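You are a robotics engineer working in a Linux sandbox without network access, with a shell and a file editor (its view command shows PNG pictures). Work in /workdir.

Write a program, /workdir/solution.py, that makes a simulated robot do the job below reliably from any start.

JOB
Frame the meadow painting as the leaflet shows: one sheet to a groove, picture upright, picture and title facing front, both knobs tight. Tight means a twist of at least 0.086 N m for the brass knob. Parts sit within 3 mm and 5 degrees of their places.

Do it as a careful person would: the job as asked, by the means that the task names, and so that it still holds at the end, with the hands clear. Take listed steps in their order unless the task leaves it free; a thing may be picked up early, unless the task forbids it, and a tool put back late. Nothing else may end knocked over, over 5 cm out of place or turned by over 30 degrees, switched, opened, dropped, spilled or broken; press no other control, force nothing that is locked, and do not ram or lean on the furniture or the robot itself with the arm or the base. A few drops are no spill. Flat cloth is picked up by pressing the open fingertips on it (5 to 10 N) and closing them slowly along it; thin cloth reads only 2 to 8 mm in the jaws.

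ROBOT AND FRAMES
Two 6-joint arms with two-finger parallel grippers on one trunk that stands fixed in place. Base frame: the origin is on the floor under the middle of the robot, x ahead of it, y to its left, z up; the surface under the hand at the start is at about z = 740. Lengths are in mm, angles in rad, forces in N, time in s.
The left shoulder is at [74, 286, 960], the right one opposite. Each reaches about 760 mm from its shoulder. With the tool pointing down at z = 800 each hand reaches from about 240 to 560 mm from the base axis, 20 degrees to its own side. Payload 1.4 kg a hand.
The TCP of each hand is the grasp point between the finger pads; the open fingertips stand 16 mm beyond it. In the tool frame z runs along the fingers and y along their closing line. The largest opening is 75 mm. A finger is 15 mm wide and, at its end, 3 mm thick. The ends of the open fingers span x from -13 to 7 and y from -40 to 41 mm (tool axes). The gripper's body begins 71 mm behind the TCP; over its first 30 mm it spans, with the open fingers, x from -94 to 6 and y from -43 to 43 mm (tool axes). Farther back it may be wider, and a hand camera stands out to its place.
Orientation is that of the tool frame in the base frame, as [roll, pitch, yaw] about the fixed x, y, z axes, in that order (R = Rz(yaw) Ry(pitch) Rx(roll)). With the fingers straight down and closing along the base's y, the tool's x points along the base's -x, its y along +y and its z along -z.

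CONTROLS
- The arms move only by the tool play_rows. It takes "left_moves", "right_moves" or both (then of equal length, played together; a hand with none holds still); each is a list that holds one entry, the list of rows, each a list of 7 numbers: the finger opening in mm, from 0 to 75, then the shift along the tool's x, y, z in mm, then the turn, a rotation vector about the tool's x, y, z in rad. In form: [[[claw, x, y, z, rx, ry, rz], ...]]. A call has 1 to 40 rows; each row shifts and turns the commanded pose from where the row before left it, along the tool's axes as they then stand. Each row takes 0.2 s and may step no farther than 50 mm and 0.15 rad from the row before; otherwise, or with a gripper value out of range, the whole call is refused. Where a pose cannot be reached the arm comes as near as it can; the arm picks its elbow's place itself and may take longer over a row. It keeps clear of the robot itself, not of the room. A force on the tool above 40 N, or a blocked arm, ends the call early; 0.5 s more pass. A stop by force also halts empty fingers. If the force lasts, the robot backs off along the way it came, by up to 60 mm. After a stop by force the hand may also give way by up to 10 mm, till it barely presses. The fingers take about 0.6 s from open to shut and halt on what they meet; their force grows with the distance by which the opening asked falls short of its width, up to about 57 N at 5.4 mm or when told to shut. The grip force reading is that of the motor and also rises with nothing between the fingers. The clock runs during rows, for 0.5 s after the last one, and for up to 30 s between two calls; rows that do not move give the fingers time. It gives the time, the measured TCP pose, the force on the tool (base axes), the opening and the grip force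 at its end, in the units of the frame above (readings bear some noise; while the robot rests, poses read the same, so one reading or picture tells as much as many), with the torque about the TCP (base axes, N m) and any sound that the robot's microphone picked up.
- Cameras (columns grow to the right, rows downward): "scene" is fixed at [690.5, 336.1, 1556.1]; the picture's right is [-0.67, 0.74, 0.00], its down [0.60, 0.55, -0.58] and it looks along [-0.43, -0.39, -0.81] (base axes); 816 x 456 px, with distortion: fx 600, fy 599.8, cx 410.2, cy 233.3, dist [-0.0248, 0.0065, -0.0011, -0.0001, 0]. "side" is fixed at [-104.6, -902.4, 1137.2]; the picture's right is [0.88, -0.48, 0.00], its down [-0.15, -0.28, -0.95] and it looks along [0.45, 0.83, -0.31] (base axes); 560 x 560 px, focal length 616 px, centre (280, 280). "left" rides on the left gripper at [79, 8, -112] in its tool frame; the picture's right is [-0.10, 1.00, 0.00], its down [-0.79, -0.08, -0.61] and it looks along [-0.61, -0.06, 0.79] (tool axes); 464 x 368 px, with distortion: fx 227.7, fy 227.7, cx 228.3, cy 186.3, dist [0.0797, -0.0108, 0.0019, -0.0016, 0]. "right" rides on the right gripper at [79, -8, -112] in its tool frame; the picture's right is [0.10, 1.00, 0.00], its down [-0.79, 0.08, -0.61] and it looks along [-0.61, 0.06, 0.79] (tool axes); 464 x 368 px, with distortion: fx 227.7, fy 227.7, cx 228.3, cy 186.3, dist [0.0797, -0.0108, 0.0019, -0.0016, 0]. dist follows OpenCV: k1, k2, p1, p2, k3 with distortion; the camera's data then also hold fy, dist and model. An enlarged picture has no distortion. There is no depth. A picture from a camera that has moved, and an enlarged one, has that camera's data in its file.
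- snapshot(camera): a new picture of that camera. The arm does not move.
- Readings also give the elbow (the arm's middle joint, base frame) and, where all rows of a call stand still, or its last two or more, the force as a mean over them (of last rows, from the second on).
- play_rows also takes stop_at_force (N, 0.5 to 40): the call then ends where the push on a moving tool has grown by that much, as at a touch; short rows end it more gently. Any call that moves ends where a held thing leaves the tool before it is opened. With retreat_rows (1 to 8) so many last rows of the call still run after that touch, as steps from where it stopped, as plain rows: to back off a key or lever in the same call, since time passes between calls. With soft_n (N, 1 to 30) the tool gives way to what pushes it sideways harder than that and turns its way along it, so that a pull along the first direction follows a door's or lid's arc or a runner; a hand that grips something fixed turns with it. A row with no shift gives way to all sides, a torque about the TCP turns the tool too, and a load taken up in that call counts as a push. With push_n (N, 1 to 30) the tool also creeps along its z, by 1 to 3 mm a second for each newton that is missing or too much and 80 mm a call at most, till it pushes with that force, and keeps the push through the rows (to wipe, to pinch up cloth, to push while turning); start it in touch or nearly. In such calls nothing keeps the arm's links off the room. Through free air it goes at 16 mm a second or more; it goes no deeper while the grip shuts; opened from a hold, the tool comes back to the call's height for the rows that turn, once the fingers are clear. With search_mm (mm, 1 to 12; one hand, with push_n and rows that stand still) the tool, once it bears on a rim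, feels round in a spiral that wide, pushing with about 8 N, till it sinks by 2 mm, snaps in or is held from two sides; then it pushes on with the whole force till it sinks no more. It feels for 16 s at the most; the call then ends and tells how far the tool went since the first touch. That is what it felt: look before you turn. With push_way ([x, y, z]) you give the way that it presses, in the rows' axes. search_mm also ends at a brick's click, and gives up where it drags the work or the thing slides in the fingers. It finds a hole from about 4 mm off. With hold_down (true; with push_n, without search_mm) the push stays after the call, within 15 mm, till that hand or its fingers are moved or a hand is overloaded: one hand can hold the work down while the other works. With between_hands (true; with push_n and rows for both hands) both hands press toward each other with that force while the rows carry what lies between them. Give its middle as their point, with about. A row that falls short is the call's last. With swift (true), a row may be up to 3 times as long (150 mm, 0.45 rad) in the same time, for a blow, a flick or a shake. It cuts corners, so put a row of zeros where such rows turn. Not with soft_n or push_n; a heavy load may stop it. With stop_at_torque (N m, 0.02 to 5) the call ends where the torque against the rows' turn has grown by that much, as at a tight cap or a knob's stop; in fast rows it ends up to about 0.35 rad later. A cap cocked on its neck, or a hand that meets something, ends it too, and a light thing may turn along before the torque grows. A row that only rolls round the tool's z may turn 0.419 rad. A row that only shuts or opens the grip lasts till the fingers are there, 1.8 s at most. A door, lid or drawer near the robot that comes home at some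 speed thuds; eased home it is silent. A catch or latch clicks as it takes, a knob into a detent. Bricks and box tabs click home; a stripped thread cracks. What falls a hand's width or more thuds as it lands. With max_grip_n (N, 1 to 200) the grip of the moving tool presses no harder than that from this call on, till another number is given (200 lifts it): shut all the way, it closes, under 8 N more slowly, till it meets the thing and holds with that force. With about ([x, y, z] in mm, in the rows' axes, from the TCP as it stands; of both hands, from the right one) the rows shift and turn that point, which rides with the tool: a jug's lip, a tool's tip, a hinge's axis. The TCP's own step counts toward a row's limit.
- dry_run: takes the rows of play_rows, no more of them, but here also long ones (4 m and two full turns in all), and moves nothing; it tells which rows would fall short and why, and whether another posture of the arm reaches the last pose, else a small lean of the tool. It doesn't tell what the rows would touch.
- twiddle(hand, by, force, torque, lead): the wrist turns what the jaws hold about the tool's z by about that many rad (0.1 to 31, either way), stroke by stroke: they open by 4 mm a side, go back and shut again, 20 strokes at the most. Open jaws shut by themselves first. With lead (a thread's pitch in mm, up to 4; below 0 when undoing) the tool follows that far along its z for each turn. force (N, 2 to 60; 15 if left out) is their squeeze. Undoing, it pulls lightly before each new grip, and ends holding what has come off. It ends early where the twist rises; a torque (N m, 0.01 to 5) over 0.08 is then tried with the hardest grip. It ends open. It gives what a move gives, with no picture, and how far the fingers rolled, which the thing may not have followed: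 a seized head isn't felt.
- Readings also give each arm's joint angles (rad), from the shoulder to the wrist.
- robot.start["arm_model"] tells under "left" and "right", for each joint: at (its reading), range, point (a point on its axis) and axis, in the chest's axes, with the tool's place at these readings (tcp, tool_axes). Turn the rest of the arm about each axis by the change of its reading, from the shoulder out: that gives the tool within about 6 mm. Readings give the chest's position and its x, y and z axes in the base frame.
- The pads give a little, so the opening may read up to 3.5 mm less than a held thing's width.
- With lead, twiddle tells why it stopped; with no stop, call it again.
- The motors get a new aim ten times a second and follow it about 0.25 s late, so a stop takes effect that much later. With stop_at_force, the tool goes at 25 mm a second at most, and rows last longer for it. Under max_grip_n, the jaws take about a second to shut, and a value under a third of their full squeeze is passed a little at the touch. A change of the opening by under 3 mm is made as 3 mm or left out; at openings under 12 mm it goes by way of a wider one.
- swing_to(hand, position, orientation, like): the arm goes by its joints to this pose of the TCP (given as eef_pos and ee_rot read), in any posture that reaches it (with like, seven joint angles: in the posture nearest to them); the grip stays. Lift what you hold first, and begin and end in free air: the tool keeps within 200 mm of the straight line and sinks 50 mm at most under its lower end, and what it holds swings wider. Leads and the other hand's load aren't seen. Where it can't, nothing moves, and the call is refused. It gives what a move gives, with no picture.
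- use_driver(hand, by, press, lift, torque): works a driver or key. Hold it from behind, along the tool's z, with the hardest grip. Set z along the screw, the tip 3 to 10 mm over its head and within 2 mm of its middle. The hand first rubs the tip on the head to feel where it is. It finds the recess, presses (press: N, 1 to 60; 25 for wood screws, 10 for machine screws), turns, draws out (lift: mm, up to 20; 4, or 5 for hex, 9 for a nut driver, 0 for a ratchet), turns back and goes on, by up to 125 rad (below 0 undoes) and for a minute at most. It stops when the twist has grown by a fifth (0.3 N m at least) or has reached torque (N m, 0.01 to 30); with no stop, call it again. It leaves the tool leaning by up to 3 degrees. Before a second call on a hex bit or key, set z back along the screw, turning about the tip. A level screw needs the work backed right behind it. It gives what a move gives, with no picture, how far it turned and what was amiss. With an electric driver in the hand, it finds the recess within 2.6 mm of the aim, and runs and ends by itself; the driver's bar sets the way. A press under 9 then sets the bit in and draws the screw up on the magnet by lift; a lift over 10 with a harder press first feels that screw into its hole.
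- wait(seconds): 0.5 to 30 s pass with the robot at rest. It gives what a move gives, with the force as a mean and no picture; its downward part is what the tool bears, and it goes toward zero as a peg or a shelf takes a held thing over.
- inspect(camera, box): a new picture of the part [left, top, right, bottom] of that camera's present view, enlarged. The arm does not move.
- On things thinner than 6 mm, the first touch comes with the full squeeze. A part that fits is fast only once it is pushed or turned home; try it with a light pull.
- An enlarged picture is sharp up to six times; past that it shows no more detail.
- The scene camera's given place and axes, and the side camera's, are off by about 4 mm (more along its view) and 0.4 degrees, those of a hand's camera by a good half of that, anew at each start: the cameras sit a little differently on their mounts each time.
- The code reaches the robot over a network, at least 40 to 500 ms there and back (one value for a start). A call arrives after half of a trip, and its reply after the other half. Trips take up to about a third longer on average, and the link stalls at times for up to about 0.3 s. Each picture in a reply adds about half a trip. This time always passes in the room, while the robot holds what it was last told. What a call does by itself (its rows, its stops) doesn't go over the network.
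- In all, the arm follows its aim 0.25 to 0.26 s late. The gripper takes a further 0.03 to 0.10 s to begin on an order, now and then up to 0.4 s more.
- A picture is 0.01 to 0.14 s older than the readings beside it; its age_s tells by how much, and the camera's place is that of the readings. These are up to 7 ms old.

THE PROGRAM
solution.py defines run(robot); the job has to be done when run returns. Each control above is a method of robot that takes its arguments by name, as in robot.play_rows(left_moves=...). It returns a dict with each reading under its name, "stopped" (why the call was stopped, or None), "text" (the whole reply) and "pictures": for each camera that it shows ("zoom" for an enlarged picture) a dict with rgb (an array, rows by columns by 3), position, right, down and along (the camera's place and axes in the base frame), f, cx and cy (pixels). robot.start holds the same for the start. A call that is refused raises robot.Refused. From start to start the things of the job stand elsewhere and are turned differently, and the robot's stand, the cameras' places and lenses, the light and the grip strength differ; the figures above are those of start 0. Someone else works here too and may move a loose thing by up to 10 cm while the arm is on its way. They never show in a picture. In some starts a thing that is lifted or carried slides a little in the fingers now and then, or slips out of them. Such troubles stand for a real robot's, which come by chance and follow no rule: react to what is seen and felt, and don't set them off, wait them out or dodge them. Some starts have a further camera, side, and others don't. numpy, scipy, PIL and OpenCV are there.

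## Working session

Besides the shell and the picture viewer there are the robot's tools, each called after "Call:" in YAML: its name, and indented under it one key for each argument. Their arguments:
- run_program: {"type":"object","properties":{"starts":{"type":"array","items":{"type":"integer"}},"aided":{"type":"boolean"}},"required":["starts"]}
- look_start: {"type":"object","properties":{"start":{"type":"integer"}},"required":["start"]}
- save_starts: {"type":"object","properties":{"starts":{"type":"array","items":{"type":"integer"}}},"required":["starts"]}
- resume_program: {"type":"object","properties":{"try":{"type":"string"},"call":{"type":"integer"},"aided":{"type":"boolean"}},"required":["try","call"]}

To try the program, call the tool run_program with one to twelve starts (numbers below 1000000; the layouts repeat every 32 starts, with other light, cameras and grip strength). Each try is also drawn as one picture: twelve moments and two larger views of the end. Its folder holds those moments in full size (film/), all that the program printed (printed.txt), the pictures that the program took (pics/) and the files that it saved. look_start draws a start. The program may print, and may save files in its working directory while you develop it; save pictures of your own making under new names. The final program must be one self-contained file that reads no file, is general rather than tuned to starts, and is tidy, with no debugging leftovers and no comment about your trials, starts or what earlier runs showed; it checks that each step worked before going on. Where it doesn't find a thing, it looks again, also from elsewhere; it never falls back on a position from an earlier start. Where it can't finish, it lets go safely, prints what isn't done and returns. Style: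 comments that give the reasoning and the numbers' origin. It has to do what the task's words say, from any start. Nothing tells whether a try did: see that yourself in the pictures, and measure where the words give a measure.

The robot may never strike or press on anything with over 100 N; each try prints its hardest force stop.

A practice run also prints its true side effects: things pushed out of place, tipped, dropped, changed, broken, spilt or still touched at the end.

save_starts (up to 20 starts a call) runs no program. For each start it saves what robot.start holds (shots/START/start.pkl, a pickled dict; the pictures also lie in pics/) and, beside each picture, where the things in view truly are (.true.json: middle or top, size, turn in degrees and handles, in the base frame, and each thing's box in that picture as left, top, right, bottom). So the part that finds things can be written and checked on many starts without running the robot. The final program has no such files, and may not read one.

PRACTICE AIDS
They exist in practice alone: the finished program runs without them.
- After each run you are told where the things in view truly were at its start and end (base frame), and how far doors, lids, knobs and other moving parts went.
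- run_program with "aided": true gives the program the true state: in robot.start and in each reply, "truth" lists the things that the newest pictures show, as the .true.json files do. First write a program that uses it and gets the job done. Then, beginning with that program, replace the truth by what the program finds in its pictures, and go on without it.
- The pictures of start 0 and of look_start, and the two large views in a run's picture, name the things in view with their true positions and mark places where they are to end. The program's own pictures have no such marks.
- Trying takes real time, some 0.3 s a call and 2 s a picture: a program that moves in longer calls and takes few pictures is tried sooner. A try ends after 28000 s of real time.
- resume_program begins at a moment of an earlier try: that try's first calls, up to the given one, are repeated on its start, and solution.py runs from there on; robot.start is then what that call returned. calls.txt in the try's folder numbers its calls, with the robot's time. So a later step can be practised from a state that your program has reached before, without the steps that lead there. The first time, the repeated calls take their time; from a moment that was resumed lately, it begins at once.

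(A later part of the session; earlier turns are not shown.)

```bash
cd /workdir && cat dev/src/f_bench.py
```

```text
# ---------------------------------------------------------------------------
# What is known of the bench, and planning on it
# ---------------------------------------------------------------------------

BACK_OFF = 32.0  # the hand comes to a part, and leaves it, by this far along its fingers
LIFT = 32.0  # enough to draw any part out of its slot
GOOD = 0.45  # an ease from which on a move has all the room that it needs
BEADS = {name: shape.beads() for name, shape in SHAPES.items()}


class Trouble(Exception):
    """A step did not go as planned."""


class Bench:
    """Each thing's pose is kept in the frame of its holder: the table (None), another thing or a hand."""

    def __init__(self, start):
        self.arms = {hand: Arm(start, hand) for hand in HANDS}
        self.poses, self.holder = {"slab": np.eye(4)}, {"slab": None}
        self.lost = set(SHAPES) - {"slab", *STORED}  # not yet, or no longer, known to be at their poses
        self.random = np.random.default_rng(0)

    @property
    def margin(self):
        """The distance to keep from everything on the way: enough to pass over a part that lies somewhere unknown."""
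        return 35.0 if self.lost else 12.0

    def known(self):
        """The things that have a pose and are not in a hand."""
        return [name for name in self.holder if self.chain(name)[0] in self.holder]

    def unexplored(self):
        return [name for name in LARGE if name not in self.holder]

    def chain(self, name):
        return [] if name is None else self.chain(self.holder.get(name)) + [name]

    def pose(self, name):
        first, *rest = self.chain(name)
        return (self.arms[first].pose() if first in HANDS else self.poses[first]) @ place(self.poses, rest)

    def put(self, name, pose, holder=None):
        self.poses[name], self.holder[name] = rigid(pose), holder

    def things(self, holder):
        return [name for name in self.holder if self.holder[name] == holder]

    def other(self, arm):
        return self.arms[HANDS[arm.hand == HANDS[0]]]

    # Keeping clear -----------------------------------------------------------

    def gaps(self, name, points):
        """Distance of these points of a thing from the nearest other thing that does not stand on it."""
        others = [thing for thing in self.known() if name not in self.chain(thing)]
        return np.min([SHAPES[thing].gap(carry(inv(self.pose(thing)), points)) for thing in others], axis=0)

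    def tool_balls(self, arm):
        """The balls of the hand and of what it holds."""
        balls = [hand_balls(arm.opening)]
        for name in self.things(arm.hand):
            balls.append(np.c_[carry(self.poses[name], BEADS[name]), np.zeros(len(BEADS[name]))])
        return np.concatenate(balls)

    def company(self, arm, postures=None):
        """The balls of an arm as it stands and will soon stand, or at these postures, for the other arm to keep off."""
        postures = np.array([arm.joints, *arm.ahead]) if postures is None else postures
        middles, radii = arm.balls(postures, self.tool_balls(arm))
        return middles.reshape(-1, 3), np.tile(radii, len(middles))

    def clearance(self, arm, joints, tool_balls, ignore=(), company=None):
        """For each posture, the least distance from the things, from the arm's own links and from the company."""
        if len(joints) > 150:  # in portions, to spare memory
            return np.concatenate([self.clearance(arm, part, tool_balls, ignore, company)
                                   for part in np.array_split(joints, len(joints) // 100 + 1)])
        middles, radii = arm.balls(joints, tool_balls)
        outer, tool = slice(6, None), slice(len(arm.limbs), None)  # the first six balls stay high above the bench
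        gaps = [(UNEXPLORED if self.unexplored() else SURROUNDINGS).gap(middles[:, outer]) - radii[outer]]
        for name in self.known():
            if name not in ignore:
                gaps.append(SHAPES[name].gap(carry(inv(self.pose(name)), middles[:, outer])) - radii[outer])
        for k in range(6):
            gaps.append(np.linalg.norm(middles[:, tool] - middles[:, k, None], axis=2) - radii[tool] - radii[k])
        if company is not None:
            gaps.append(between(middles, *company) - radii)
        return np.min([gap.min(axis=1) for gap in gaps], axis=0)

    def path(self, arm, goal):
        """Postures from the present one to the goal, with free straight ways between them: a lazy road map."""
        balls, company = self.tool_balls(arm), self.company(self.other(arm))
        ends = np.array([arm.joints, goal])
        tight = self.clearance(arm, ends, balls, company=company)
        if not tight[1] > -1:
            return None

        def free(a, b):
            way = np.linspace(a, b, int(np.linalg.norm((a - b) * LEVERS) / 10) + 3)
            # At its ends the way is closer to things than the margin, and has to draw away from them.
            need = np.minimum((tight - 1.5 + 0.12 * cdist(way * LEVERS, ends * LEVERS)).min(axis=1), margin)
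            return all((self.clearance(arm, way[k::3], balls, company=company) > need[k::3]).all() for k in (1, 0, 2))

        # A held part may have slid in the fingers, so a way with room for that is sought first.
        roomy = [(200, 30)] if self.things(arm.hand) else []
        for count, margin in roomy + [(count, self.margin) for count in (150, 400, 1000)]:
            if free(*ends):
                return ends
            nodes = np.r_[ends, self.stops(arm, ends, count)]
            nodes = nodes[np.r_[True, True, self.clearance(arm, nodes[2:], balls, company=company) > margin]]
            # The power makes short, likely free edges cheaper than long ones.
            lengths, known = cdist(nodes * LEVERS, nodes * LEVERS) ** 1.4, set()
            for _ in range(count):
                before = dijkstra(lengths, indices=0, return_predecessors=True)[1]
                if before[1] < 0:
                    break
                route = [1]
                while route[0] != 0:
                    route.insert(0, before[route[0]])
                for a, b in zip(route, route[1:]):
                    if (a, b) not in known and not free(nodes[a], nodes[b]):
                        lengths[a, b] = lengths[b, a] = 0
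                        break
                    known.add((a, b))
                else:
                    for k in range(len(route) - 2, 0, -1):
                        if free(nodes[route[k - 1]], nodes[route[k + 1]]):
                            del route[k]
                    return nodes[route]
        return None

    def stops(self, arm, ends, count):
        """Postures to pass through: some above and beside the ends, some scattered about the line between them."""
        near = frame(np.tile(np.eye(3), (count, 1, 1)), self.random.normal((0, 0, 50), 40, (count, 3)))
        near = arm.solve(near @ arm.pose(ends)[self.random.integers(2, size=count)])
        wide = ends[0] + self.random.random((2 * count, 1)) * (ends[1] - ends[0])
        wide += self.random.normal(0, 0.45, wide.shape) * self.random.random((2 * count, 1))
        stops = np.r_[near[:count // 3], wide]
        return stops[arm.room(stops) > 0.05][:count]

    # Choosing holds ----------------------------------------------------------

    def ease(self, arm, name, way, grasps):
        """How well each grasp does for a part that goes this way: 1 with room to spare, below 0 not at all.

        At the way's last pose the hand also has to come or leave along its fingers.
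        """
        steps = [pose @ grasps.tools for pose in way]
        steps += [steps[-1] @ shift(z=-BACK_OFF * part) for part in (0.5, 1)]
        joints = arm.solve(np.concatenate(steps)).reshape(len(steps), -1, 6)
        ease = np.minimum(arm.room(joints).min(axis=0) / 0.2 - 0.15, 1)
        for width in np.unique(grasps.widths[ease > 0]):
            pick = (ease > 0) & (grasps.widths == width)
            # A stud fits between fingers that are open for a sheet, so there the narrower openings count as well.
            openings = [open_width(name, width)] + [width, width + 14] * (name in SHEETS)
            balls = np.unique(np.concatenate([hand_balls(opening) for opening in openings]), axis=0)
            gap = self.clearance(arm, joints[:, pick].reshape(-1, 6), balls, [name])
            # Fingertips come within two or three millimetres of a top or a neighbour in most holds.
            ease[pick] = np.minimum(ease[pick], 0.5 + gap.reshape(len(steps), -1).min(axis=0) / 2)
        return ease

    def taking(self, arm, name, pose=None, grasps=None):
        pose = self.pose(name) if pose is None else pose
        return self.ease(arm, name, [shift(z=LIFT) @ pose, pose], grasps or GRASPS[name])

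    def fitting(self, arm, name, grasps=None):
        """Ease of each grasp (columns) for putting the part in its place by each of its ways (rows)."""
        grasps = grasps or GRASPS[name]
        return np.where(grasps.fits, [self.ease(arm, name, self.pose("foot") @ way, grasps) for way in ways(name)], -1)

    def stroke(self, name):
        """The longest clockwise turn of a knob on its stud: its length in degrees, the arm, the grasp at its start."""
        best, seat = (0, None, None), self.pose("foot") @ SEATS[name]
        circle = frame(rot(np.arange(0, -360, -10)[:, None] * DEG * Z))
        for arm, hold in itertools.product(self.arms.values(), STROKE_HOLDS):
            turned = Grasps(circle @ hold.tools, *np.tile([hold.widths, hold.costs, hold.fits], 36))
            free = self.ease(arm, name, [shift(z=THREAD) @ seat, shift(z=1.5) @ seat], turned) > 0.3
            joints = arm.solve(seat @ turned.tools)
            linked = free & np.roll(free, -1) & (np.abs(joints - np.roll(joints, -1, axis=0)).max(axis=1) < 0.5)
            runs = [np.argmin(np.r_[np.roll(linked, -k), False]) for k in range(36)]
            # The holds come with the most upright first; past half a turn, a longer stroke is no reason to lean more.
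            best = max(best, (min(10 * max(runs), 180), arm, turned[np.argmax(runs)]), key=lambda plan: plan[0])
        return best

    def best_hold(self, name, pose=None):
        """Ease, arm and grasp with which one hand takes the part and puts it in its place."""
        eases = {arm: np.minimum(self.taking(arm, name, pose), self.fitting(arm, name).max(axis=0))
                 for arm in self.arms.values()}
        return self.choose(GRASPS[name], eases)

    def choose(self, grasps, eases):
        arm = max(eases, key=lambda arm: merit(eases[arm], grasps).max())
        best = merit(eases[arm], grasps).argmax()
        return eases[arm][best], arm, grasps[best]

    def meeting(self, name, giver, holds, eases, relay=False):
        """Plan a hand-over from one of these holds: its ease, the hold, the other hand's grasp, the part's pose.

        In a relay the other hand only keeps the part till the first one takes it back with a better grasp.
        """
        taker, grasps, best = self.other(giver), (RELAYS if relay else GRASPS)[name], (-1, None, None, None)
        if relay:
            fitting = np.full(len(grasps.tools), self.fitting(giver, name).max())
        else:
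            fitting = self.fitting(taker, name).max(axis=0)
        # The best pairs are much alike; some chance in the order brings different ones to the fore.
        pairs = np.add.outer(merit(eases, holds), merit(fitting, grasps))
        pairs += self.random.normal(0, 0.04, pairs.shape)
        order = zip(*np.unravel_index(np.argsort(-pairs, axis=None), pairs.shape))
        gap = 4 if self.holder[name] in HANDS else 8  # till the part is in the hand, its hold may come out otherwise
        apart_enough = ((a, b) for a, b in order
                        if min(eases[a], fitting[b]) > 0 and hands_gap(name, holds[a], grasps[b]) > gap)
        for a, b in itertools.islice(apart_enough, 30):
            if min(eases[a], fitting[b]) > best[0]:
                ease, pose = self.mid_air(name, giver, holds[a], grasps[b])
                best = max(best, (min(ease, eases[a], fitting[b]), holds[a], grasps[b], pose), key=lambda plan: plan[0])
            if best[0] > GOOD:
                break
        return best

    def mid_air(self, name, giver, hold, grasp, count=2000):
        """Ease and pose of a place for the part, between the arms and above the things, that suits both holds."""
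        taker, middle = self.other(giver), (hold.tools[0, :3, 3] + grasp.tools[0, :3, 3]) / 2
        low, high = (270, -130, 960), (450, 130, 1130)
        turns = Rotation.random(count, random_state=self.random).as_matrix()
        spots = self.random.uniform(low, high, (count, 3))
        for scatter in (0.25, 0.12, None):
            poses = frame(turns, spots - turns @ middle)
            joints = [np.array([arm.solve(poses @ held.tools[0] @ shift(z=-back)) for back in (0, BACK_OFF)])
                      for arm, held in ((giver, hold), (taker, grasp))]
            room = np.minimum(giver.room(joints[0]), taker.room(joints[1])).min(axis=0)
            if scatter is None or np.sort(room)[-15] > 0.2:
                break
            best = np.repeat(np.argsort(-room)[:40], count // 40)
            turns = rot(self.random.normal(0, scatter, (count, 3))) @ turns[best]
            spots = np.clip(spots[best] + self.random.normal(0, 150 * scatter, (count, 3)), low, high)
        beads = np.c_[carry(inv(hold.tools[0]), BEADS[name]), np.zeros(len(BEADS[name]))]
        wide = [hand_balls(open_width(name, held.widths[0])) for held in (hold, grasp)]
        for k in np.argsort(-room)[np.arange(25) ** 2 // 3 + np.arange(25)]:
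            if room[k] < 0.05:
                break
            limbs, radii = giver.balls(joints[0][:1, k], wide[0][:0])
            theirs, sizes = taker.balls(joints[1][:1, k], wide[1][:0])
            gaps = [self.clearance(giver, joints[0][:, k], np.r_[wide[0], beads], [name], (theirs[0], sizes)),
                    self.clearance(taker, joints[1][:, k], wide[1], [name], (limbs[0], radii))]
            if np.min(gaps) > 20:
                return room[k] / 0.2 - 0.15, poses[k]
        return -1, None

    def stopover(self, name, arm, holds, eases, foot=None):
        """Plan to stand the part somewhere so that it can be taken anew: ease, the hold, the part's pose."""
        known = [carry(self.pose(base), SHAPES[base].corners)[:, :2] for base in ("foot", "board", "rack")]
        # Only the table round these three is known to be there.
        rim, best, later = ConvexHull(np.concatenate(known)).equations, (-1, None, None), self.finished(name, foot)
        spots = self.random.uniform(self.pose("foot")[:2, 3] - 400, self.pose("foot")[:2, 3] + 400, (1200, 2))
        spots = [(x, y, TABLE_Z) for x, y in spots[(spots @ rim[:, :2].T + rim[:, 2]).max(axis=1) < 35]]
        spots += [tuple(spot) for spot in carry(self.pose("board"), BOARD_SPOTS)] * 10
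        for spot, stand in zip(self.random.permutation(spots), itertools.cycle(stands(name))):
            pose = level(*spot, self.random.uniform(-180, 180)) @ stand
            if any(bench.gaps(name, carry(shift(z=12) @ pose, BEADS[name])).min() < 10 for bench in (self, later)):
                continue
            setting = np.minimum(eases, self.taking(arm, name, pose, holds))
            pick = merit(setting, holds).argmax()
            if setting[pick] > max(best[0], 0):
                ease = min(setting[pick], later.best_hold(name, pose)[0])
                best = max(best, (ease, holds[pick], pose), key=lambda plan: plan[0])
                if best[0] > GOOD:
                    break
        return best

    def finished(self, name, foot=None):
        """The bench as it will be when it is this part's turn, with the foot where it is or at that pose."""
        later = copy.copy(self)
        later.poses, later.holder = dict(self.poses), dict(self.holder)
        if foot is not None:
            later.put("foot", foot)
        for part in itertools.takewhile(name.__ne__, SEATS):
            later.put(part, SEATS[part], "foot")
        return later

    def changes(self, name):
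        """The planners for a change of grip, plainest first, each with the ease from which on it is not needed."""
        found = [(self.meeting, GOOD)] * (name not in SMALL) + [(self.stopover, GOOD)] * (name not in TALL)
        if name in RELAYS:
            found.append((functools.partial(self.meeting, relay=True), GOOD * (name in TALL)))
        return found

    def first_hold(self, name):
        """Ease, arm and grasp to take a part with: straight to its place if that is easy, else by a change of grip."""
        plans = [self.best_hold(name)]
        taking = {arm: self.taking(arm, name) for arm in self.arms.values()}
        for change, enough in self.changes(name):
            for arm in sorted(taking, key=lambda arm: -taking[arm].max()):
                if max(plan[0] for plan in plans) < enough and taking[arm].max() > 0:
                    ease, hold = change(name, arm, GRASPS[name], taking[arm])[:2]
                    # A change of grip is a risk of its own.
                    plans.append((ease - 0.15 * (ease < GOOD), arm, hold))
        return max(plans, key=lambda plan: plan[0])

    # Choosing where to look from ---------------------------------------------

    def lookouts(self, arm, target, distances, count=5000):
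        """Free postures, with the camera's pose, at which the target shows above the fingers in the picture."""
        draw = self.random.uniform
        up, around = np.arcsin(draw(0.3, 1, count)), draw(0, 2 * np.pi, count)
        sight = -np.c_[np.cos(up) * np.cos(around), np.cos(up) * np.sin(around), np.sin(up)]
        ray = unit(np.c_[draw(-0.3, 0.3, count), draw(-0.45, -0.25, count), np.ones(count)])
        onto = unit(np.cross(ray, sight)) * np.arccos((ray * sight).sum(axis=1))[:, None]
        eyes = target - sight * draw(*distances, (count, 1))
        cameras = frame(rot(sight * draw(-np.pi, np.pi, (count, 1))) @ rot(onto), eyes)
        joints = arm.solve(cameras @ inv(arm.camera()))
        keep = arm.room(joints) > 0.08
        gaps = self.clearance(arm, joints[keep], self.tool_balls(arm), company=self.company(self.other(arm)))
        keep[keep] = gaps > self.margin + 8
        return joints[keep], cameras[keep]


def between(points, middles, radii):
    """Distance of each point from the nearest of these balls."""
    gaps = np.full(points.shape[:-1], np.inf)
    for size in np.unique(np.ceil(radii / 3)):
        pick = np.ceil(radii / 3) == size
        gaps = np.minimum(gaps, cKDTree(middles[pick]).query(points, distance_upper_bound=200)[0] - radii[pick].max())
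    return gaps


def merit(eases, grasps):
    return np.minimum(eases, 0.7) - 0.12 * grasps.costs - 10 * (eases <= 0)


def hands_gap(name, hold, grasp):
    """Distance between two hands on one part, also while one of them comes or leaves with its fingers open."""
    balls = [hand_balls(open_width(name, held.widths[0])) for held in (hold, grasp)]
    gaps = []
    for backs in ((0, 0), (0, BACK_OFF), (BACK_OFF, 0)):
        a, b = (carry(held.tools[0] @ shift(z=-back), its[:, :3])
                for held, back, its in zip((hold, grasp), backs, balls))
        gaps.append((cdist(a, b) - balls[0][:, 3:] - balls[1][:, 3]).min())
        if gaps[-1] < 0:
            break
    return min(gaps)
```

```bash
cd /workdir && sed -n 1,290p dev/src/i_job.py
```

```text
# ---------------------------------------------------------------------------
# Taking, handing over and fitting the parts
# ---------------------------------------------------------------------------

AWAY = shift(z=-BACK_OFF)
# The play of the parts in the frame. An upright has 0.4 mm in its mortise, and tilts at a touch.
PLAY = {**dict.fromkeys(POSTS, spread((0.3, 0.3, 0.15), (0.6, 0.5, 1))), "bottom rail": spread(0.3, 0.2),
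        "top rail": spread((1, 1, 0.3), (0.3, 0.5, 0.5))}
# How far from its seat a part may be when it has been let go.
LEEWAY = {**dict.fromkeys(SEATS, spread((1, 1, 1.5), 0.7)), "bottom rail": spread((1.5, 0.5, 1.5), (0.5, 6, 0.7)),
          **dict.fromkeys(SHEETS, spread((0.4, 0.6, 4), (0.7, 0.2, 0.3)))}
TIGHT = 0.086  # N m
# On a knob the pads slip at 0.0055 N m for each newton of grip: the light grip gives 0.07 N m, the first firm one 0.2.
LIGHT_GRIP, FIRM_GRIPS = 12, [36] * 8 + [45] * 4 + [200] * 4


def vagueness(information):
    """The doubt in mm that this information leaves about some spots. Their height matters least."""
    return np.sqrt(np.einsum("sii,i->s", np.linalg.inv(information + np.eye(3) / 3 ** 2), [1, 1, 0.25]).mean())


class Fitter(Seeker):

    def __init__(self, robot):
        super().__init__(robot)
        self.tight = set()  # the knobs that have been tightened

    def hold(self, name):
        """The present hold on a part, as a list of one grasp."""
        return Grasps(inv(self.poses[name]), self.grasp[name].widths, 0, self.grasp[name].fits)

    def loose(self, name):
        """The doubts about a part that is not in a hand, and about what it stands on."""
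        holder = self.holder[name]
        if holder is None:
            return {name: lying(2.5, 1) if name == "foot" else spread(2, 2)}
        if name in SHEETS:
            # The fingers set a sheet upright as they shut, so its lean does not matter.
            return {holder: lying(2, 0.6)}
        return {name: PLAY[name] if name in POSTS else lying(2, 2), holder: lying(2, 0.6)}

    def take(self, arm, name, grasp):
        tool, width = grasp.tools[0], grasp.widths[0]
        start = self.pose(name) @ tool
        self.make_way(arm, [start @ AWAY, start, shift(z=LIFT) @ start])
        self.set_claw(arm, open_width(name, width))
        self.travel(arm, arm.solve(start @ AWAY)[0])
        holder, focus = self.holder[name], around(carry(self.pose(name), SHAPES[name].corners), 20)
        self.look([arm.hand], self.loose(name), focus, self.family(holder) if holder else ())
        self.close_on(arm, name, grasp)
        if name != "foot":
            arm.trail = [shift(z=LIFT) @ arm.pose(arm.goal)]
            self.glide(arm, *arm.trail, stride=5)

    def close_on(self, arm, name, grasp):
        target = self.pose(name) @ grasp.tools[0]
        self.settle(arm, target @ shift(z=-0.8 * BACK_OFF), 1.5, run_up=[target @ AWAY])
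        self.settle(arm, target, 1.0, rounds=3)
        pose = self.pose(name)
        self.set_claw(arm, 0, max_grip_n=200)
        if not self.grips(arm, grasp):
            self.lost |= set() if self.holder[name] in HANDS else set(self.loose(name))
            raise Trouble(f"the {arm.hand} hand missed the {name}")
        # The pads centre the part between them and turn its faces their way.
        tool = grasp.tools[0]
        off = untwist(inv(arm.pose()) @ pose @ tool) * (1, 0, 1, 0, 1, 0)
        face = Y if name in KNOBS else tool[:3, 1].round() @ tool[:3, :3]
        self.put(name, twist(off) @ shift(z=16) @ frame(rot(np.cross(face, Y))) @ shift(z=-16) @ inv(tool), arm.hand)
        self.grasp[name], arm.trail = grasp, []

    def let_go(self, arm, name, holder, room=75):
        pose, width = self.pose(name), self.grasp[name].widths[0]
        self.set_claw(arm, min(open_width(name, width), width + room))
        self.put(name, pose if holder is None else inv(self.pose(holder)) @ pose, holder)
        self.back_off(arm)

    def back_off(self, arm):
        arm.trail, arm.ahead = [arm.pose(arm.goal) @ AWAY], []
        self.glide(arm, *arm.trail, stride=6)

    def hand_over(self, giver, name, grasp, pose):
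        taker = self.other(giver)
        self.travel(giver, giver.solve(pose @ inv(self.poses[name]))[0])
        self.set_claw(taker, open_width(name, grasp.widths[0]))
        self.travel(taker, taker.solve(self.pose(name) @ grasp.tools[0] @ AWAY)[0])
        self.look(HANDS, {name: self.slide(name), giver.hand: HAND_DOUBT})
        width = self.grasp[name].widths[0]
        self.close_on(taker, name, grasp)
        self.set_claw(giver, open_width(name, width))
        self.back_off(giver)

    # Fitting -----------------------------------------------------------------

    def site(self, name, side=0):
        """The foot's pose. For what goes on the uprights, it is turned and shifted as their tops are, or one side's."""
        foot, seat = self.pose("foot"), SEATS[name]
        if not seat[2, 3]:
            return foot
        side = np.sign(seat[1, 3]) or side
        tops = np.array([carry(self.poses[post], (0, 0, seat[2, 3] + DEPTHS[name])) for post in POSTS])
        middle, across = (1 - side, 1 + side) @ tops / 2, np.arctan2(*(tops[1] - tops[0])[:2]) / DEG
        return foot @ level(*middle[:2], 0, -across) @ shift(-FRAME_X, -side * POST_Y)

    def framework(self, name, doubt):
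        """This doubt about a part, and the doubts about the foot and the other wooden parts on it."""
        for post in set(POSTS) & set(self.things("foot")):
            # Left alone an upright settles, so what was last seen of its tilt only counts in part.
            self.poses[post] = blend(SEATS[post], self.poses[post], 0.6)
        others = [part for part in self.things("foot") if part in PLAY and part != name]
        return {name: doubt, "foot": lying(1.2, 0.4), **{part: PLAY[part] for part in others}}

    def measure(self, arm, name):
        """Fit the held part and the frame. The free hand looks from new sides till no direction is left in doubt."""
        observer, doubts = self.other(arm), self.framework(name, self.slide(name))
        spots, views, known, fit = carry(self.pose(name), SPOTS[name]), [], np.zeros((1, 3, 3)), None

        def promise(camera, lens):
            return self.view(camera, lens, list(doubts), [lens.pose]).insight(self.all_poses(), name, spots)

        def shoot(camera):
            picture = self.picture(camera, around(spots, 26))
            # The observer may move on, so each of its pictures has an error of its own.
            eye = [picture.pose, f"picture {len(views)}"] if camera == observer.hand else None
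            views.append(self.view(camera, picture, list(doubts), eye))

        for camera in (arm.hand, observer.hand, *self.fixed):
            told = promise(camera, self.lens(camera))
            if np.einsum("sii->s", told).max() > 3:  # a fifth of what a good view tells
                shoot(camera)
                known = known + told
        for _ in range(3):
            # Two good views that are 40 degrees apart leave 0.8 mm.
            if vagueness(known) > (0.55 if self.failures else 0.8) and self.watch(
                    observer, spots.mean(axis=0), lambda lens: 4 * vagueness(known + promise(observer.hand, lens)),
                    limit=4 * 0.85 * vagueness(known)):
                shoot(observer.hand)
            elif fit:
                break
            if not views:
                raise Trouble(f"no camera can see the {name}")
            fit = self.match(views, {**doubts, arm.hand: HAND_DOUBT})
            known = sum(view.insight(fit.poses(), name, spots, found=True) for view in views)
        self.believe(fit)

    def tools(self, name, poses, side=0):
        """The tool's poses at which the held part has these poses in the frame of its site."""
        return self.site(name, side) @ np.array(poses) @ inv(self.poses[name])

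    def steer(self, arm, name, *poses, side=0, stride=2):
        self.glide(arm, *self.tools(name, poses, side), stride=stride)

    def aim_at(self, arm, name, start, pose, point, side=0, check=None):
        """Come from the start and bring that point of the part to where it is at this pose, as the cameras see it."""
        onward, miss = unit(pose[:3, 3] - start[:3, 3]), np.inf
        for _ in range(4):
            first, last = self.tools(name, [start, pose], side)
            self.settle(arm, last, 0.7, carry(self.poses[name], point), [first])
            if np.linalg.norm(miss) < 2:  # so small a correction needs no new look
                return
            self.measure(arm, name)
            if check:
                check()
            miss = carry(inv(self.site(name, side)) @ self.pose(name), point) - carry(pose, point)
            if np.linalg.norm(np.cross(miss, onward)) < 0.8 and abs(miss @ onward) < 1.5:
                return

    def lag(self, arm, onward):
        """How far the hand stays short of where it was sent, along a direction in the foot's frame."""
        return (arm.pose(arm.goal) - arm.pose())[:3, 3] @ self.pose("foot")[:3, :3] @ onward

    def above(self, name):
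        """Height of a part over its seat."""
        return (inv(self.pose("foot")) @ self.pose(name))[2, 3] - SEATS[name][2, 3]

    def wiggle(self, arm, name, pose, radius):
        """Bear down with 3 N on a part that is stuck at this pose, and work it round in a circle."""
        # A command that simply lay deeper would push the part aside by more than half as much as down.
        strain = arm.strain(carry(self.poses[name], np.mean(SPOTS[name], axis=0)), -3 * Z)
        circle = [shift(*rot(k * Z) @ X * radius) @ pose for k in range(7)]
        self.glide(arm, *self.tools(name, [pose, *circle, pose]), stride=2, strain=strain)

    def insert(self, arm, name, way):
        """Lower a part with tenons or holes into its seat. Their tapers catch it from 1.7 mm off."""
        depth, seat = DEPTHS[name], shift(z=SEATS[name][2, 3] - way[-1][2, 3]) @ way[-1]

        def make_sure(engaged):
            # A part that is in after all would lift the frame, so it takes a look to say that it is not.
            if self.above(name) > depth - engaged:
                self.measure(arm, name)
            if self.above(name) > depth - engaged:
                raise Trouble(f"the {name} did not go in")

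        self.steer(arm, name, shift(z=depth + 10) @ seat, stride=6)
        self.aim_at(arm, name, shift(z=depth + 10) @ seat, shift(z=depth + 3) @ seat, np.mean(SPOTS[name], axis=0))
        self.steer(arm, name, shift(z=depth - 4.5) @ seat)
        if self.above(name) > depth - 2.5:
            self.wiggle(arm, name, shift(z=depth - 1.5) @ seat, 2.5)
        make_sure(1.7)
        if name not in KNOBS:
            self.steer(arm, name, shift(z=-2) @ seat, stride=2.5)
            if self.above(name) > 1:
                self.wiggle(arm, name, shift(z=-1) @ seat, 2)
            make_sure(4.5)  # from there on it cannot topple
        self.steer(arm, name, shift(z=-1) @ way[-1])

    def thread(self, arm, name, mouth, gate, width):
        """Get a part in between the uprights, where it has 1 mm of room a side at most.

        Tipped by 5 degrees, it goes in by one corner; that pushes its upright aside to make room for the other. At
        the pose `mouth` the part's leading edge lies along the y of the `gate`, and it goes on against the gate's z.
        """
        def tipped(side, out, height, degrees=5):
            pivot = gate @ shift(0, side * width / 2)
            return pivot @ shift(0, side * out, height) @ turn(X, -degrees * side) @ inv(pivot) @ mouth

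        def corner(side):
            return carry(inv(mouth) @ gate, (0, side * width / 2, 0))

        def advance(pose, side):
            self.steer(arm, name, pose, side=side)
            if self.lag(arm, -gate[:3, 2]) > 3.8:  # friction alone makes up to 2 mm
                raise Trouble(f"a corner of the {name} met an upright")

        def check(side, depth):
            post = POSTS[side > 0]
            across, _, height = carry(inv(self.pose(post) @ inv(SEATS[post]) @ gate) @ self.pose(name), corner(side))
            if height > -depth or name in SHEETS and abs(across) > GROOVE_PITCH / 2:
                raise Trouble(f"a corner of the {name} missed its way")

        side = max((-1, 1), key=lambda side: arm.room(arm.solve(self.tools(name, [tipped(side, -2.5, 4)])))[0])
        self.steer(arm, name, tipped(side, 0, 12, 0), stride=10)
        self.aim_at(arm, name, tipped(side, -2.5, 11), tipped(side, -2.5, 4), corner(side), side)
        advance(tipped(side, -2.5, -4.5), side)
        self.aim_at(arm, name, tipped(side, 1.5, -3), tipped(side, 1.5, -6), corner(-side), -side,
                    check=lambda: check(side, 2.5))
        advance(tipped(side, 1.5, -14.5), -side)
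        self.steer(arm, name, tipped(side, 1, -20, 1))
        self.measure(arm, name)
        check(side, 10)
        check(-side, 10)

    def fit_sheet(self, arm, name, way):
        mouth = shift(z=DEPTHS[name]) @ SEATS[name]
        self.thread(arm, name, mouth, mouth, SHEET_WIDTH)
        tips = carry(self.tools(name, way[-1]), [(-6, 0, 16), (6, 0, 16)])[:, 2].min()
        # However the sheet sits in the fingers, their tips stop just above the sheets that are in.
        end = shift(z=FOOT_Z + RAIL_FLOOR + SHEET_HEIGHT + 3.5 - tips) @ way[-1]
        self.steer(arm, name, shift(z=-30) @ mouth, end, stride=7)

    def fit_rail(self, arm, name, way):
        corners = carry(way[1], SHAPES[name].corners)
        lead = corners[corners[:, 0].argmax()]
        gate = shift(FRAME_X - 16, 0, lead[2]) @ turn(Y, -90)
        self.thread(arm, name, shift(FRAME_X - 16 - lead[0]) @ way[1], gate, RAIL_LENGTH)
        self.steer(arm, name, way[1], shift(z=12) @ way[-1], stride=3)
        self.aim_at(arm, name, shift(z=12) @ way[-1], shift(z=5) @ way[-1], (0, 0, -RAIL_TENON))
        self.steer(arm, name, shift(z=-1) @ way[-1])
        self.set_claw(arm, open_width(name, 32))
        # The front finger follows the rail up to where its front face belongs, which pushes the tenon into the slot.
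        # Meanwhile the hand leans farther, or it would meet an upright and tip the frame.
        tool = inv(self.pose("foot")) @ arm.pose()
        tip = min(carry(tool, [(0, side * arm.opening / 2, 16) for side in (-1, 1)]), key=lambda tip: tip[0])
        self.glide(arm, *(self.pose("foot") @ shift(x, tip[1], 7) @ turn(Y, -more) @ shift(*-tip) @ tool
                          for x, more in ((tip[0] + 2, 2), (FRAME_X - 14, 9))), stride=1.5)

    def fit_part(self, arm, name):
        way = ways(name)[self.fitting(arm, name, self.hold(name))[:, 0].argmax()]
        tools = self.tools(name, way)
        tools = np.r_[tools, tools[-1:] @ AWAY]
        self.make_way(arm, tools)
        self.travel(arm, arm.solve(tools[0])[0])
        arm.ahead = arm.solve(tools)
        self.measure(arm, name)
        (self.fit_sheet if name in SHEETS else self.fit_rail if name == "bottom rail" else self.insert)(arm, name, way)
        self.let_go(arm, name, "foot", 14)
        self.check(name)
        if name not in PRESSES and not self.seated(name):
            self.lost.add(name)  # it may be the wrong way round, which takes a closer look to tell
            raise Trouble(f"the {name} does not sit right")

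    def check(self, name):
        """See how a part sits that should now be in its seat."""
        self.poses[name] = shift(z=THREAD * (name in KNOBS)) @ SEATS[name]
        focus = around(carry(self.pose(name), SHAPES[name].corners), 12)
        self.look(self.lenses, self.framework(name, LEEWAY[name]), focus)

    def press(self, name):
        """Press a part home with shut fingertips: from 7 mm past its seat, the soft arm does so with about 4 N."""
```

```bash
cd /workdir && sed -n 290,560p dev/src/i_job.py; cat dev/src/z_run.py; cat dev/logic.py; cat /tmp/own.py
```

```text
        """Press a part home with shut fingertips: from 7 mm past its seat, the soft arm does so with about 4 N."""
        way = np.array([shift(z=z) @ SEATS[name] for z in (-7, 0, max(self.above(name), 0) + 10)])
        eases = {arm: self.ease(arm, name, self.pose("foot") @ way[1:], PRESSES[name]) for arm in self.arms.values()}
        ease, arm, push = self.choose(PRESSES[name], eases)
        if ease <= 0:
            raise Trouble(f"no hand can press the {name} home")
        end, _, start = self.pose("foot") @ way @ push.tools[0]
        self.make_way(arm, [start @ AWAY, start, end])
        self.set_claw(arm, 0)
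        self.travel(arm, arm.solve(start @ AWAY)[0])
        self.look([arm.hand], {"foot": lying(1.2, 0.4)}, beside=POSTS)
        end, _, start = self.pose("foot") @ way @ push.tools[0]
        self.settle(arm, start, 1)
        self.glide(arm, end, stride=3)
        self.retreat(arm)
        self.set_claw(arm, 40)
        self.check(name)

    # The knobs ---------------------------------------------------------------

    def knob_gap(self, arm, name):
        """Look at a knob on its stud; how far it stands above the top rail."""
        doubts = {name: spread((0.3, 0.3, 1), (0.5, 0.5, 0)), "foot": lying(2, 0.7)}
        self.look([arm.hand], doubts, carry(self.pose(name), 3 * BEADS[name]), ["top rail"])
        return self.poses[name][2, 3] - self.poses["top rail"][2, 3] - TOP_HEIGHT

    def screw(self, name):
        """Run a knob down with a grip so light that it slips at the stop; then tighten it with a firmer one."""
        length, arm, grasp = self.stroke(name)
        if length < 40:
            raise Trouble(f"no hand can turn the {name}")
        wide = open_width(name, grasp.widths[0])

        def tool(degrees):
            # Toward the end the fingertips stay up, clear of the rail.
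            spot = shift(*self.poses[name][:2, 3], max(self.poses[name][2, 3] - 0.5, TOP_Z + 2))
            return self.pose("foot") @ spot @ turn(Z, -degrees) @ grasp.tools[0]

        def swing(start, end):
            self.glide(arm, *map(tool, np.linspace(start, end, int(abs(end - start) / 7) + 2)[1:]), rest=0)

        def centre():
            gap = self.knob_gap(arm, name)
            self.settle(arm, tool(0), 1.2)
            return gap

        def work(grip, ends):
            """Turn on to each of these angles with this grip, or with none; the mean torque read at them."""
            if grip:
                self.set_claw(arm, 0, max_grip_n=grip)
                if not self.grips(arm, grasp):
                    raise Trouble(f"the {arm.hand} hand missed the {name}")
            torques = []
            for start, end in zip((0, *ends), ends):
                swing(start, end)
                torques.append(self.reply[arm.hand + "_ft_torque"][2])
            self.set_claw(arm, wide)
            swing(ends[-1], 0)
            return np.mean(torques)

        self.make_way(arm, [tool(0) @ AWAY, *map(tool, range(0, length + 1, 30))])
        self.set_claw(arm, wide)
        self.travel(arm, arm.solve(tool(0) @ AWAY)[0])
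        self.knob_gap(arm, name)
        self.settle(arm, tool(0) @ shift(z=-15), 1.2)
        self.settle(arm, tool(0), 1.2)
        gaps = [np.inf, centre()]
        # The gap is seen to about 0.4 mm, so a small one that no longer shrinks also means that the knob is down.
        while gaps[-1] > 0.35 and not gaps[-2] - 0.25 < gaps[-1] < 1.2:
            if len(gaps) > 12:
                raise Trouble(f"the {name} does not run down")
            for _ in range(int(min(gaps[-1] + 0.2, 1.2) / PITCH * 360 / length) + 1):
                work(LIGHT_GRIP, [length])
            gaps.append(centre())
        # Short strokes, since this twist is nearly enough to turn the frame. The joints' friction is taken off it.
        ends, twists = range(7, 43, 7), [0.0]
        friction = work(0, ends)
        for grip in FIRM_GRIPS:
            twists.append(work(grip, ends) - friction)
            if min(twists[-2:]) > TIGHT + 0.03:
                self.tight.add(name)
                return self.back_off(arm)
            centre()
        raise Trouble(f"the {name} does not get tight")

    # Making ready ------------------------------------------------------------

    def foot_goal(self, ignore=()):
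        """The place nearest to the handiest one that the foot can slide to, clear of all things."""
        foot, others = self.pose("foot"), [name for name in self.things(None) if name not in ("foot", *ignore)]

        def room(poses):
            beads = carry(poses, BEADS["foot"])
            return np.array([SHAPES[name].gap(carry(inv(self.pose(name)), beads)).min(axis=-1) for name in others])

        goals = [level(x, foot[1, 3] + y, FOOT_Z, angle)
                 for x in range(380, 560, 10) for y in range(-40, 41, 10) for angle in range(-12, 13, 4)]
        need = np.minimum(room(foot[None]) - 1, 14)  # it ends up to 6 mm from where it is sent
        for goal in sorted(goals, key=lambda goal: unhandy(goal) + apart(goal, foot)[0] / 200):
            if (room(np.array([blend(foot, goal, part) for part in (1, 0.8, 0.6, 0.4, 0.2)])) > need).all():
                return goal
        return foot

    def clear_way(self, name):
        """Move a part that lies about if it keeps the foot from a much handier place."""
        best, blocked = self.foot_goal(ignore=SLOTS), self.foot_goal(ignore=set(SLOTS) - {name})
        if self.holder[name] in HANDS or unhandy(blocked) > unhandy(best) + 1:
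            self.move_aside(name, 0, best)

    def draw_foot(self):
        """Slide the foot to a handier place, lifted just enough to take most of its weight."""
        goal = self.foot_goal()
        if unhandy(self.pose("foot")) < max(unhandy(goal) + 0.5, 1):
            return
        way = [shift(z=2) @ blend(self.pose("foot"), goal, part) for part in (0, 0.25, 0.5, 0.75, 1)]
        eases = {arm: np.minimum(self.taking(arm, "foot"), self.ease(arm, "foot", way, GRASPS["foot"]))
                 for arm in self.arms.values()}
        ease, arm, grasp = self.choose(GRASPS["foot"], eases)
        if ease <= 0:
            return
        self.take(arm, "foot", grasp)
        hold = inv(self.poses["foot"])
        # Under the foot's weight the hand sags by about 6 mm, and friction holds it back by about as much.
        beyond = shift(*5 * unit(goal[:3, 3] - self.pose("foot")[:3, 3])) @ goal @ hold
        self.glide(arm, shift(z=10) @ arm.pose(arm.goal), shift(z=10) @ beyond, beyond, stride=4)
        self.leave_foot(arm)
        self.look([arm.hand], {"foot": lying(3, 2)})

    def leave_foot(self, arm):
        self.relax(arm)
        self.let_go(arm, "foot", None)
        self.put("foot", level(*self.pose("foot")[:2, 3], FOOT_Z, heading(self.pose("foot"))))

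    def fetch_early(self, name):
        """Move a part that could not be taken well once the frame is up."""
        later = 0 if self.holder[name] in HANDS else self.finished(name).first_hold(name)[0]
        if later < GOOD - 0.15:
            self.move_aside(name, max(later, 0))

    def move_aside(self, name, least, foot=None):
        """Stand a part at a place with more than the least ease, if there is one. The foot may be bound for a pose."""
        if self.holder[name] not in HANDS:
            plans = [(*self.stopover(name, arm, GRASPS[name], self.taking(arm, name), foot), arm)
                     for arm in self.arms.values()]
            ease, hold, _, arm = max(plans, key=lambda plan: plan[0])
            if ease <= least:
                return
            self.take(arm, name, hold)
        arm = self.arms[self.holder[name]]
        ease, _, pose = self.stopover(name, arm, self.hold(name), np.ones(1), foot)
        if ease <= 0:
            raise Trouble(f"there is no place for the {name}")
        self.set_down(arm, name, pose)

    def set_down(self, arm, name, pose):
        tool = pose @ inv(self.poses[name])
        self.make_way(arm, [shift(z=LIFT) @ tool, tool, tool @ AWAY])
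        self.travel(arm, arm.solve(shift(z=LIFT) @ tool)[0])
        self.look([arm.hand], {name: self.slide(name)})
        tool = pose @ inv(self.poses[name])
        self.settle(arm, shift(z=5) @ tool, 1)
        self.glide(arm, shift(z=-1.5) @ tool, stride=2)
        self.let_go(arm, name, None)
        self.put(name, pose)
        self.locate(name)  # it may have toppled

    # The whole job -----------------------------------------------------------

    def seated(self, name):
        """Whether a part was last seen in its place; a knob may still be at the top of its thread."""
        if self.holder.get(name) != "foot" or name in self.lost:
            return False
        if name in KNOBS:
            return np.linalg.norm(self.poses[name][:3, 3] - SEATS[name][:3, 3]) < THREAD + 2
        ways_round = [SEATS[name]] + [SEATS[name] @ FLIP] * name.endswith("rail")
        far, angle = np.min([apart(self.poses[name], way) for way in ways_round], axis=0)
        # The top rail goes along with the uprights' tilt.
        return far < (5 if name == "top rail" else 2.2) and abs(self.above(name)) < 2.2 and angle < 3.5

    def bring(self, name):
        """Get a part into its place, changing the grip on the way as often as it takes."""
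        for _ in range(8):
            if self.seated(name):
                return self.screw(name) if name in KNOBS else None
            if self.holder[name] == "foot" and name in PRESSES:
                self.press(name)
            elif self.holder[name] not in HANDS:
                ease, arm, grasp = self.first_hold(name)
                if ease <= 0:
                    raise Trouble(f"there is no way to take the {name}")
                self.take(arm, name, grasp)
            else:
                self.pass_on(self.arms[self.holder[name]], name)
        raise Trouble(f"the {name} does not stay in its place")

    def pass_on(self, arm, name):
        """Fit a held part if that is easy from this hold, else hand it over or set it down."""
        hold = self.hold(name)
        direct = self.fitting(arm, name, hold).max()
        plans = [(direct + 0.15, functools.partial(self.fit_part, arm, name))]
        for change, enough in self.changes(name):
            # Anything but a plain hand-over takes two more grips, so it has to be clearly needed.
            if max(ease for ease, _ in plans) < min(enough, GOOD - 0.15 * (change != self.meeting)):
                ease, _, *plan = change(name, arm, hold, np.ones(1))
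                step = self.set_down if change == self.stopover else self.hand_over
                plans.append((ease, functools.partial(step, arm, name, *plan)))
        ease, step = max(plans, key=lambda plan: plan[0])
        if ease <= 0:
            raise Trouble(f"there is no way to fit the {name}")
        step()

    def withdraw(self, arm):
        """Back a hand out of whatever it was doing."""
        if "foot" in self.things(arm.hand):
            self.leave_foot(arm)
        for held in self.things(arm.hand):
            if arm.claw > 0:
                self.let_go(arm, held, None)
        self.retreat(arm)

    def persist(self, step, *arguments, tries=10):
        """Do a step, once all things are found. After a mishap, get the hands clear and begin it anew."""
        for self.failures in range(tries):
            try:
                for arm in self.arms.values() if self.failures else ():
                    self.withdraw(arm)
                for name in SHAPES:  # the large things come first
                    if name in self.lost:
                        self.locate(name)
                return step(*arguments)
            except (Trouble, self.robot.Refused, ValueError) as trouble:  # the last is numpy's, where nothing fits
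                print(f"Trouble: {trouble}.")
        raise Trouble(f"{tries} tries at one step have failed")

    def work(self):
        self.explore()
        for name in SLOTS:
            self.persist(self.clear_way, name)
        self.persist(self.draw_foot)
        self.persist(self.fetch_early, "title block")
        for name in SEATS:
            self.persist(self.bring, name)

    def undone(self):
        return [name for name in SEATS if not self.seated(name) or name in KNOBS and name not in self.tight]

    def put_away(self, arm, name):
        """Stand a held part back where it is kept, or else on any free spot."""
        hold = self.hold(name)
        homes = [self.pose(holder) @ pose for holder, pose in self.berths(name) if holder != "foot"]
        homes = [pose for pose in homes if self.taking(arm, name, pose, hold)[0] > 0 and self.room_for(name, pose)]
        pose = homes[0] if homes else self.stopover(name, arm, hold, np.ones(1))[2]
        if pose is None:
            raise Trouble(f"there is no place for the {name}")
        self.set_down(arm, name, pose)

    def finish(self, arm):
        """Leave a hand empty and clear of everything."""
        self.withdraw(arm)
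        for name in self.things(arm.hand):
            self.put_away(arm, name)
        self.park(arm)


def unhandy(foot):
    """How far a pose of the foot is from where both hands reach all of the frame; up to 1 is good enough."""
    x, y = foot[:2, 3]
    return max((432 - x) / 14, (x - 432) / 30) + max(abs(y) - 60, 0) / 150 + abs(heading(foot)) / 14


def succeeds(step, *arguments):
    """Whatever goes wrong in a step, the hands still have to let go afterwards."""
    try:
        step(*arguments)
    except Exception as trouble:
        print(f"Stopped: {trouble}.")
        return False
    return True


def run(robot):
    fitter = Fitter(robot)
    succeeds(fitter.work)
    for arm in fitter.arms.values():
        if not any(succeeds(fitter.finish, arm) for _ in range(3)):
            print(f"The {arm.hand} hand is not clear.")
    print(f"Not done: {', '.join(fitter.undone())}." if fitter.undone() else "The painting is framed.")
# whole job on a perfect kinematic robot without vision: python dev/logic.py N...
exec(open('dev/off.py').read())
import traceback
class Dry(Fitter):
    def explore(s): pass
    def look(s,*a,**k): pass
    def measure(s,*a): pass
    def locate(s,n): s.lost.discard(n)
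    def close_on(s,arm,name,g): s.robot.width[arm.hand]=g.widths[0]-.8;super().close_on(arm,name,g)
    def knob_gap(s,arm,name): s.robot.width[arm.hand]=17;s.poses[name][2,3]=max(TOP_Z,s.poses[name][2,3]-1.5);return s.poses[name][2,3]-TOP_Z
    def above(s,name): return max(super().above(name),0)
for _n in('take','hand_over','set_down','fit_part','screw','withdraw'):
    def f(s,*a,_n=_n):
        s.robot.steps.append(_n[:4]+''.join(':'+(x.hand[0] if isinstance(x,Arm) else sh(x)) for x in a if isinstance(x,(Arm,str))));return getattr(Fitter,_n)(s,*a)
    setattr(Dry,_n,f)
class Fake2(Fake):
    def play_rows(s,**k):
        r=super().play_rows(**k)
        for h,a in s.W.arms.items():
            if a.claw==0: r[h+'_gripper_width']=s.width[h];r[h+'_ft_torque']=[0,0,.2]
        return r
def synth(W,n):
    """shift the known layout; take loose parts from other layouts; far=n>=1000 -> outer corner of the range"""
    g=np.random.default_rng(n);f=W.pose('foot')[:2,3];goal=np.array([g.uniform(500,560) if n>=1000 else g.uniform(378,555),g.uniform(-145,80)])
    for k in W.things(None):
        if k!='slab': W.put(k,shift(*(goal-f))@W.pose(k))
    for k in('bottom rail','title block'):
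        W.holder.pop(k,None)
    for k in('bottom rail','title block'):
        for _ in range(500):
            m=g.integers(26);B=truth_bench(Bench(Fake(0).start),all_truth(m));P=shift(*(goal-B.pose('foot')[:2,3]+g.normal(0,12,2)))@B.pose(k)
            if P[2,3]>752 or 10<lean(P)<30: continue
            P=shift(*P[:2,3])@turn(Z,g.uniform(0,360))@shift(*-P[:2,3])@P
            W.put(k,P)
            if P[0,3]>200 and W.gaps(k,carry(shift(z=3)@P,BEADS[k])).min()>6: break
for n in map(int,sys.argv[1:]):
    R=Fake2(n%26);R.steps=[];R.width=dict(left=18,right=18);W=truth_bench(Dry(R),all_truth(n%26));R.W=W;W.lost.clear();t=time.time()
    if n%26 in LEAF: x,y,a=LEAF[n%26];W.put('leaflet',W.pose('foot')@level(x,y,TABLE_Z-FOOT_Z,a))
    if n>=26: synth(W,n)
    desc=' '.join(f'{sh(k)}{vec(six(W.pose(k))[[0,1,5]].round().astype(int))}' for k in('foot','board','rack','bottom rail','title block'))
    exec(os.environ.get('PRE',''))
    try:
        for a in W.arms.values(): W.park(a)
        W.work();[W.finish(a) for a in W.arms.values()];res='OK'+str(W.undone())
    except Exception as e: res='FAIL '+(str(e) if isinstance(e,Trouble) else traceback.format_exc()[-700:])
    print(n,res,f'{time.time()-t:.0f}s c{R.calls} foot{W.pose("foot")[0,3]:.0f}',desc*(res!='OK[]'),' '.join(x for x in R.steps if x[:4] not in('take','fit_','scre','with')),flush=True)
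exec(open('dev/off.py').read())
B=hand_balls(32);body=B[B[:,2]<-70]
for name in('backing board','first upright','top rail','bottom rail','title block'):
  for G in(GRASPS,RELAYS):
    if name not in G: continue
    g=G[name];own=(SHAPES[name].gap(carry(g.tools,body[:,:3]))-body[:,3]).min(axis=1)
    print(name,len(own),(own<0).sum(),(own<-5).sum())
    for k in np.flatnonzero(own<-3)[:60]: T=g.tools[k];print('   ',own[k].round(),vec(carry(T,(0,0,16)).round()),vec(T[:3,2]),'x',vec(T[:3,0]),g.fits[k])
```

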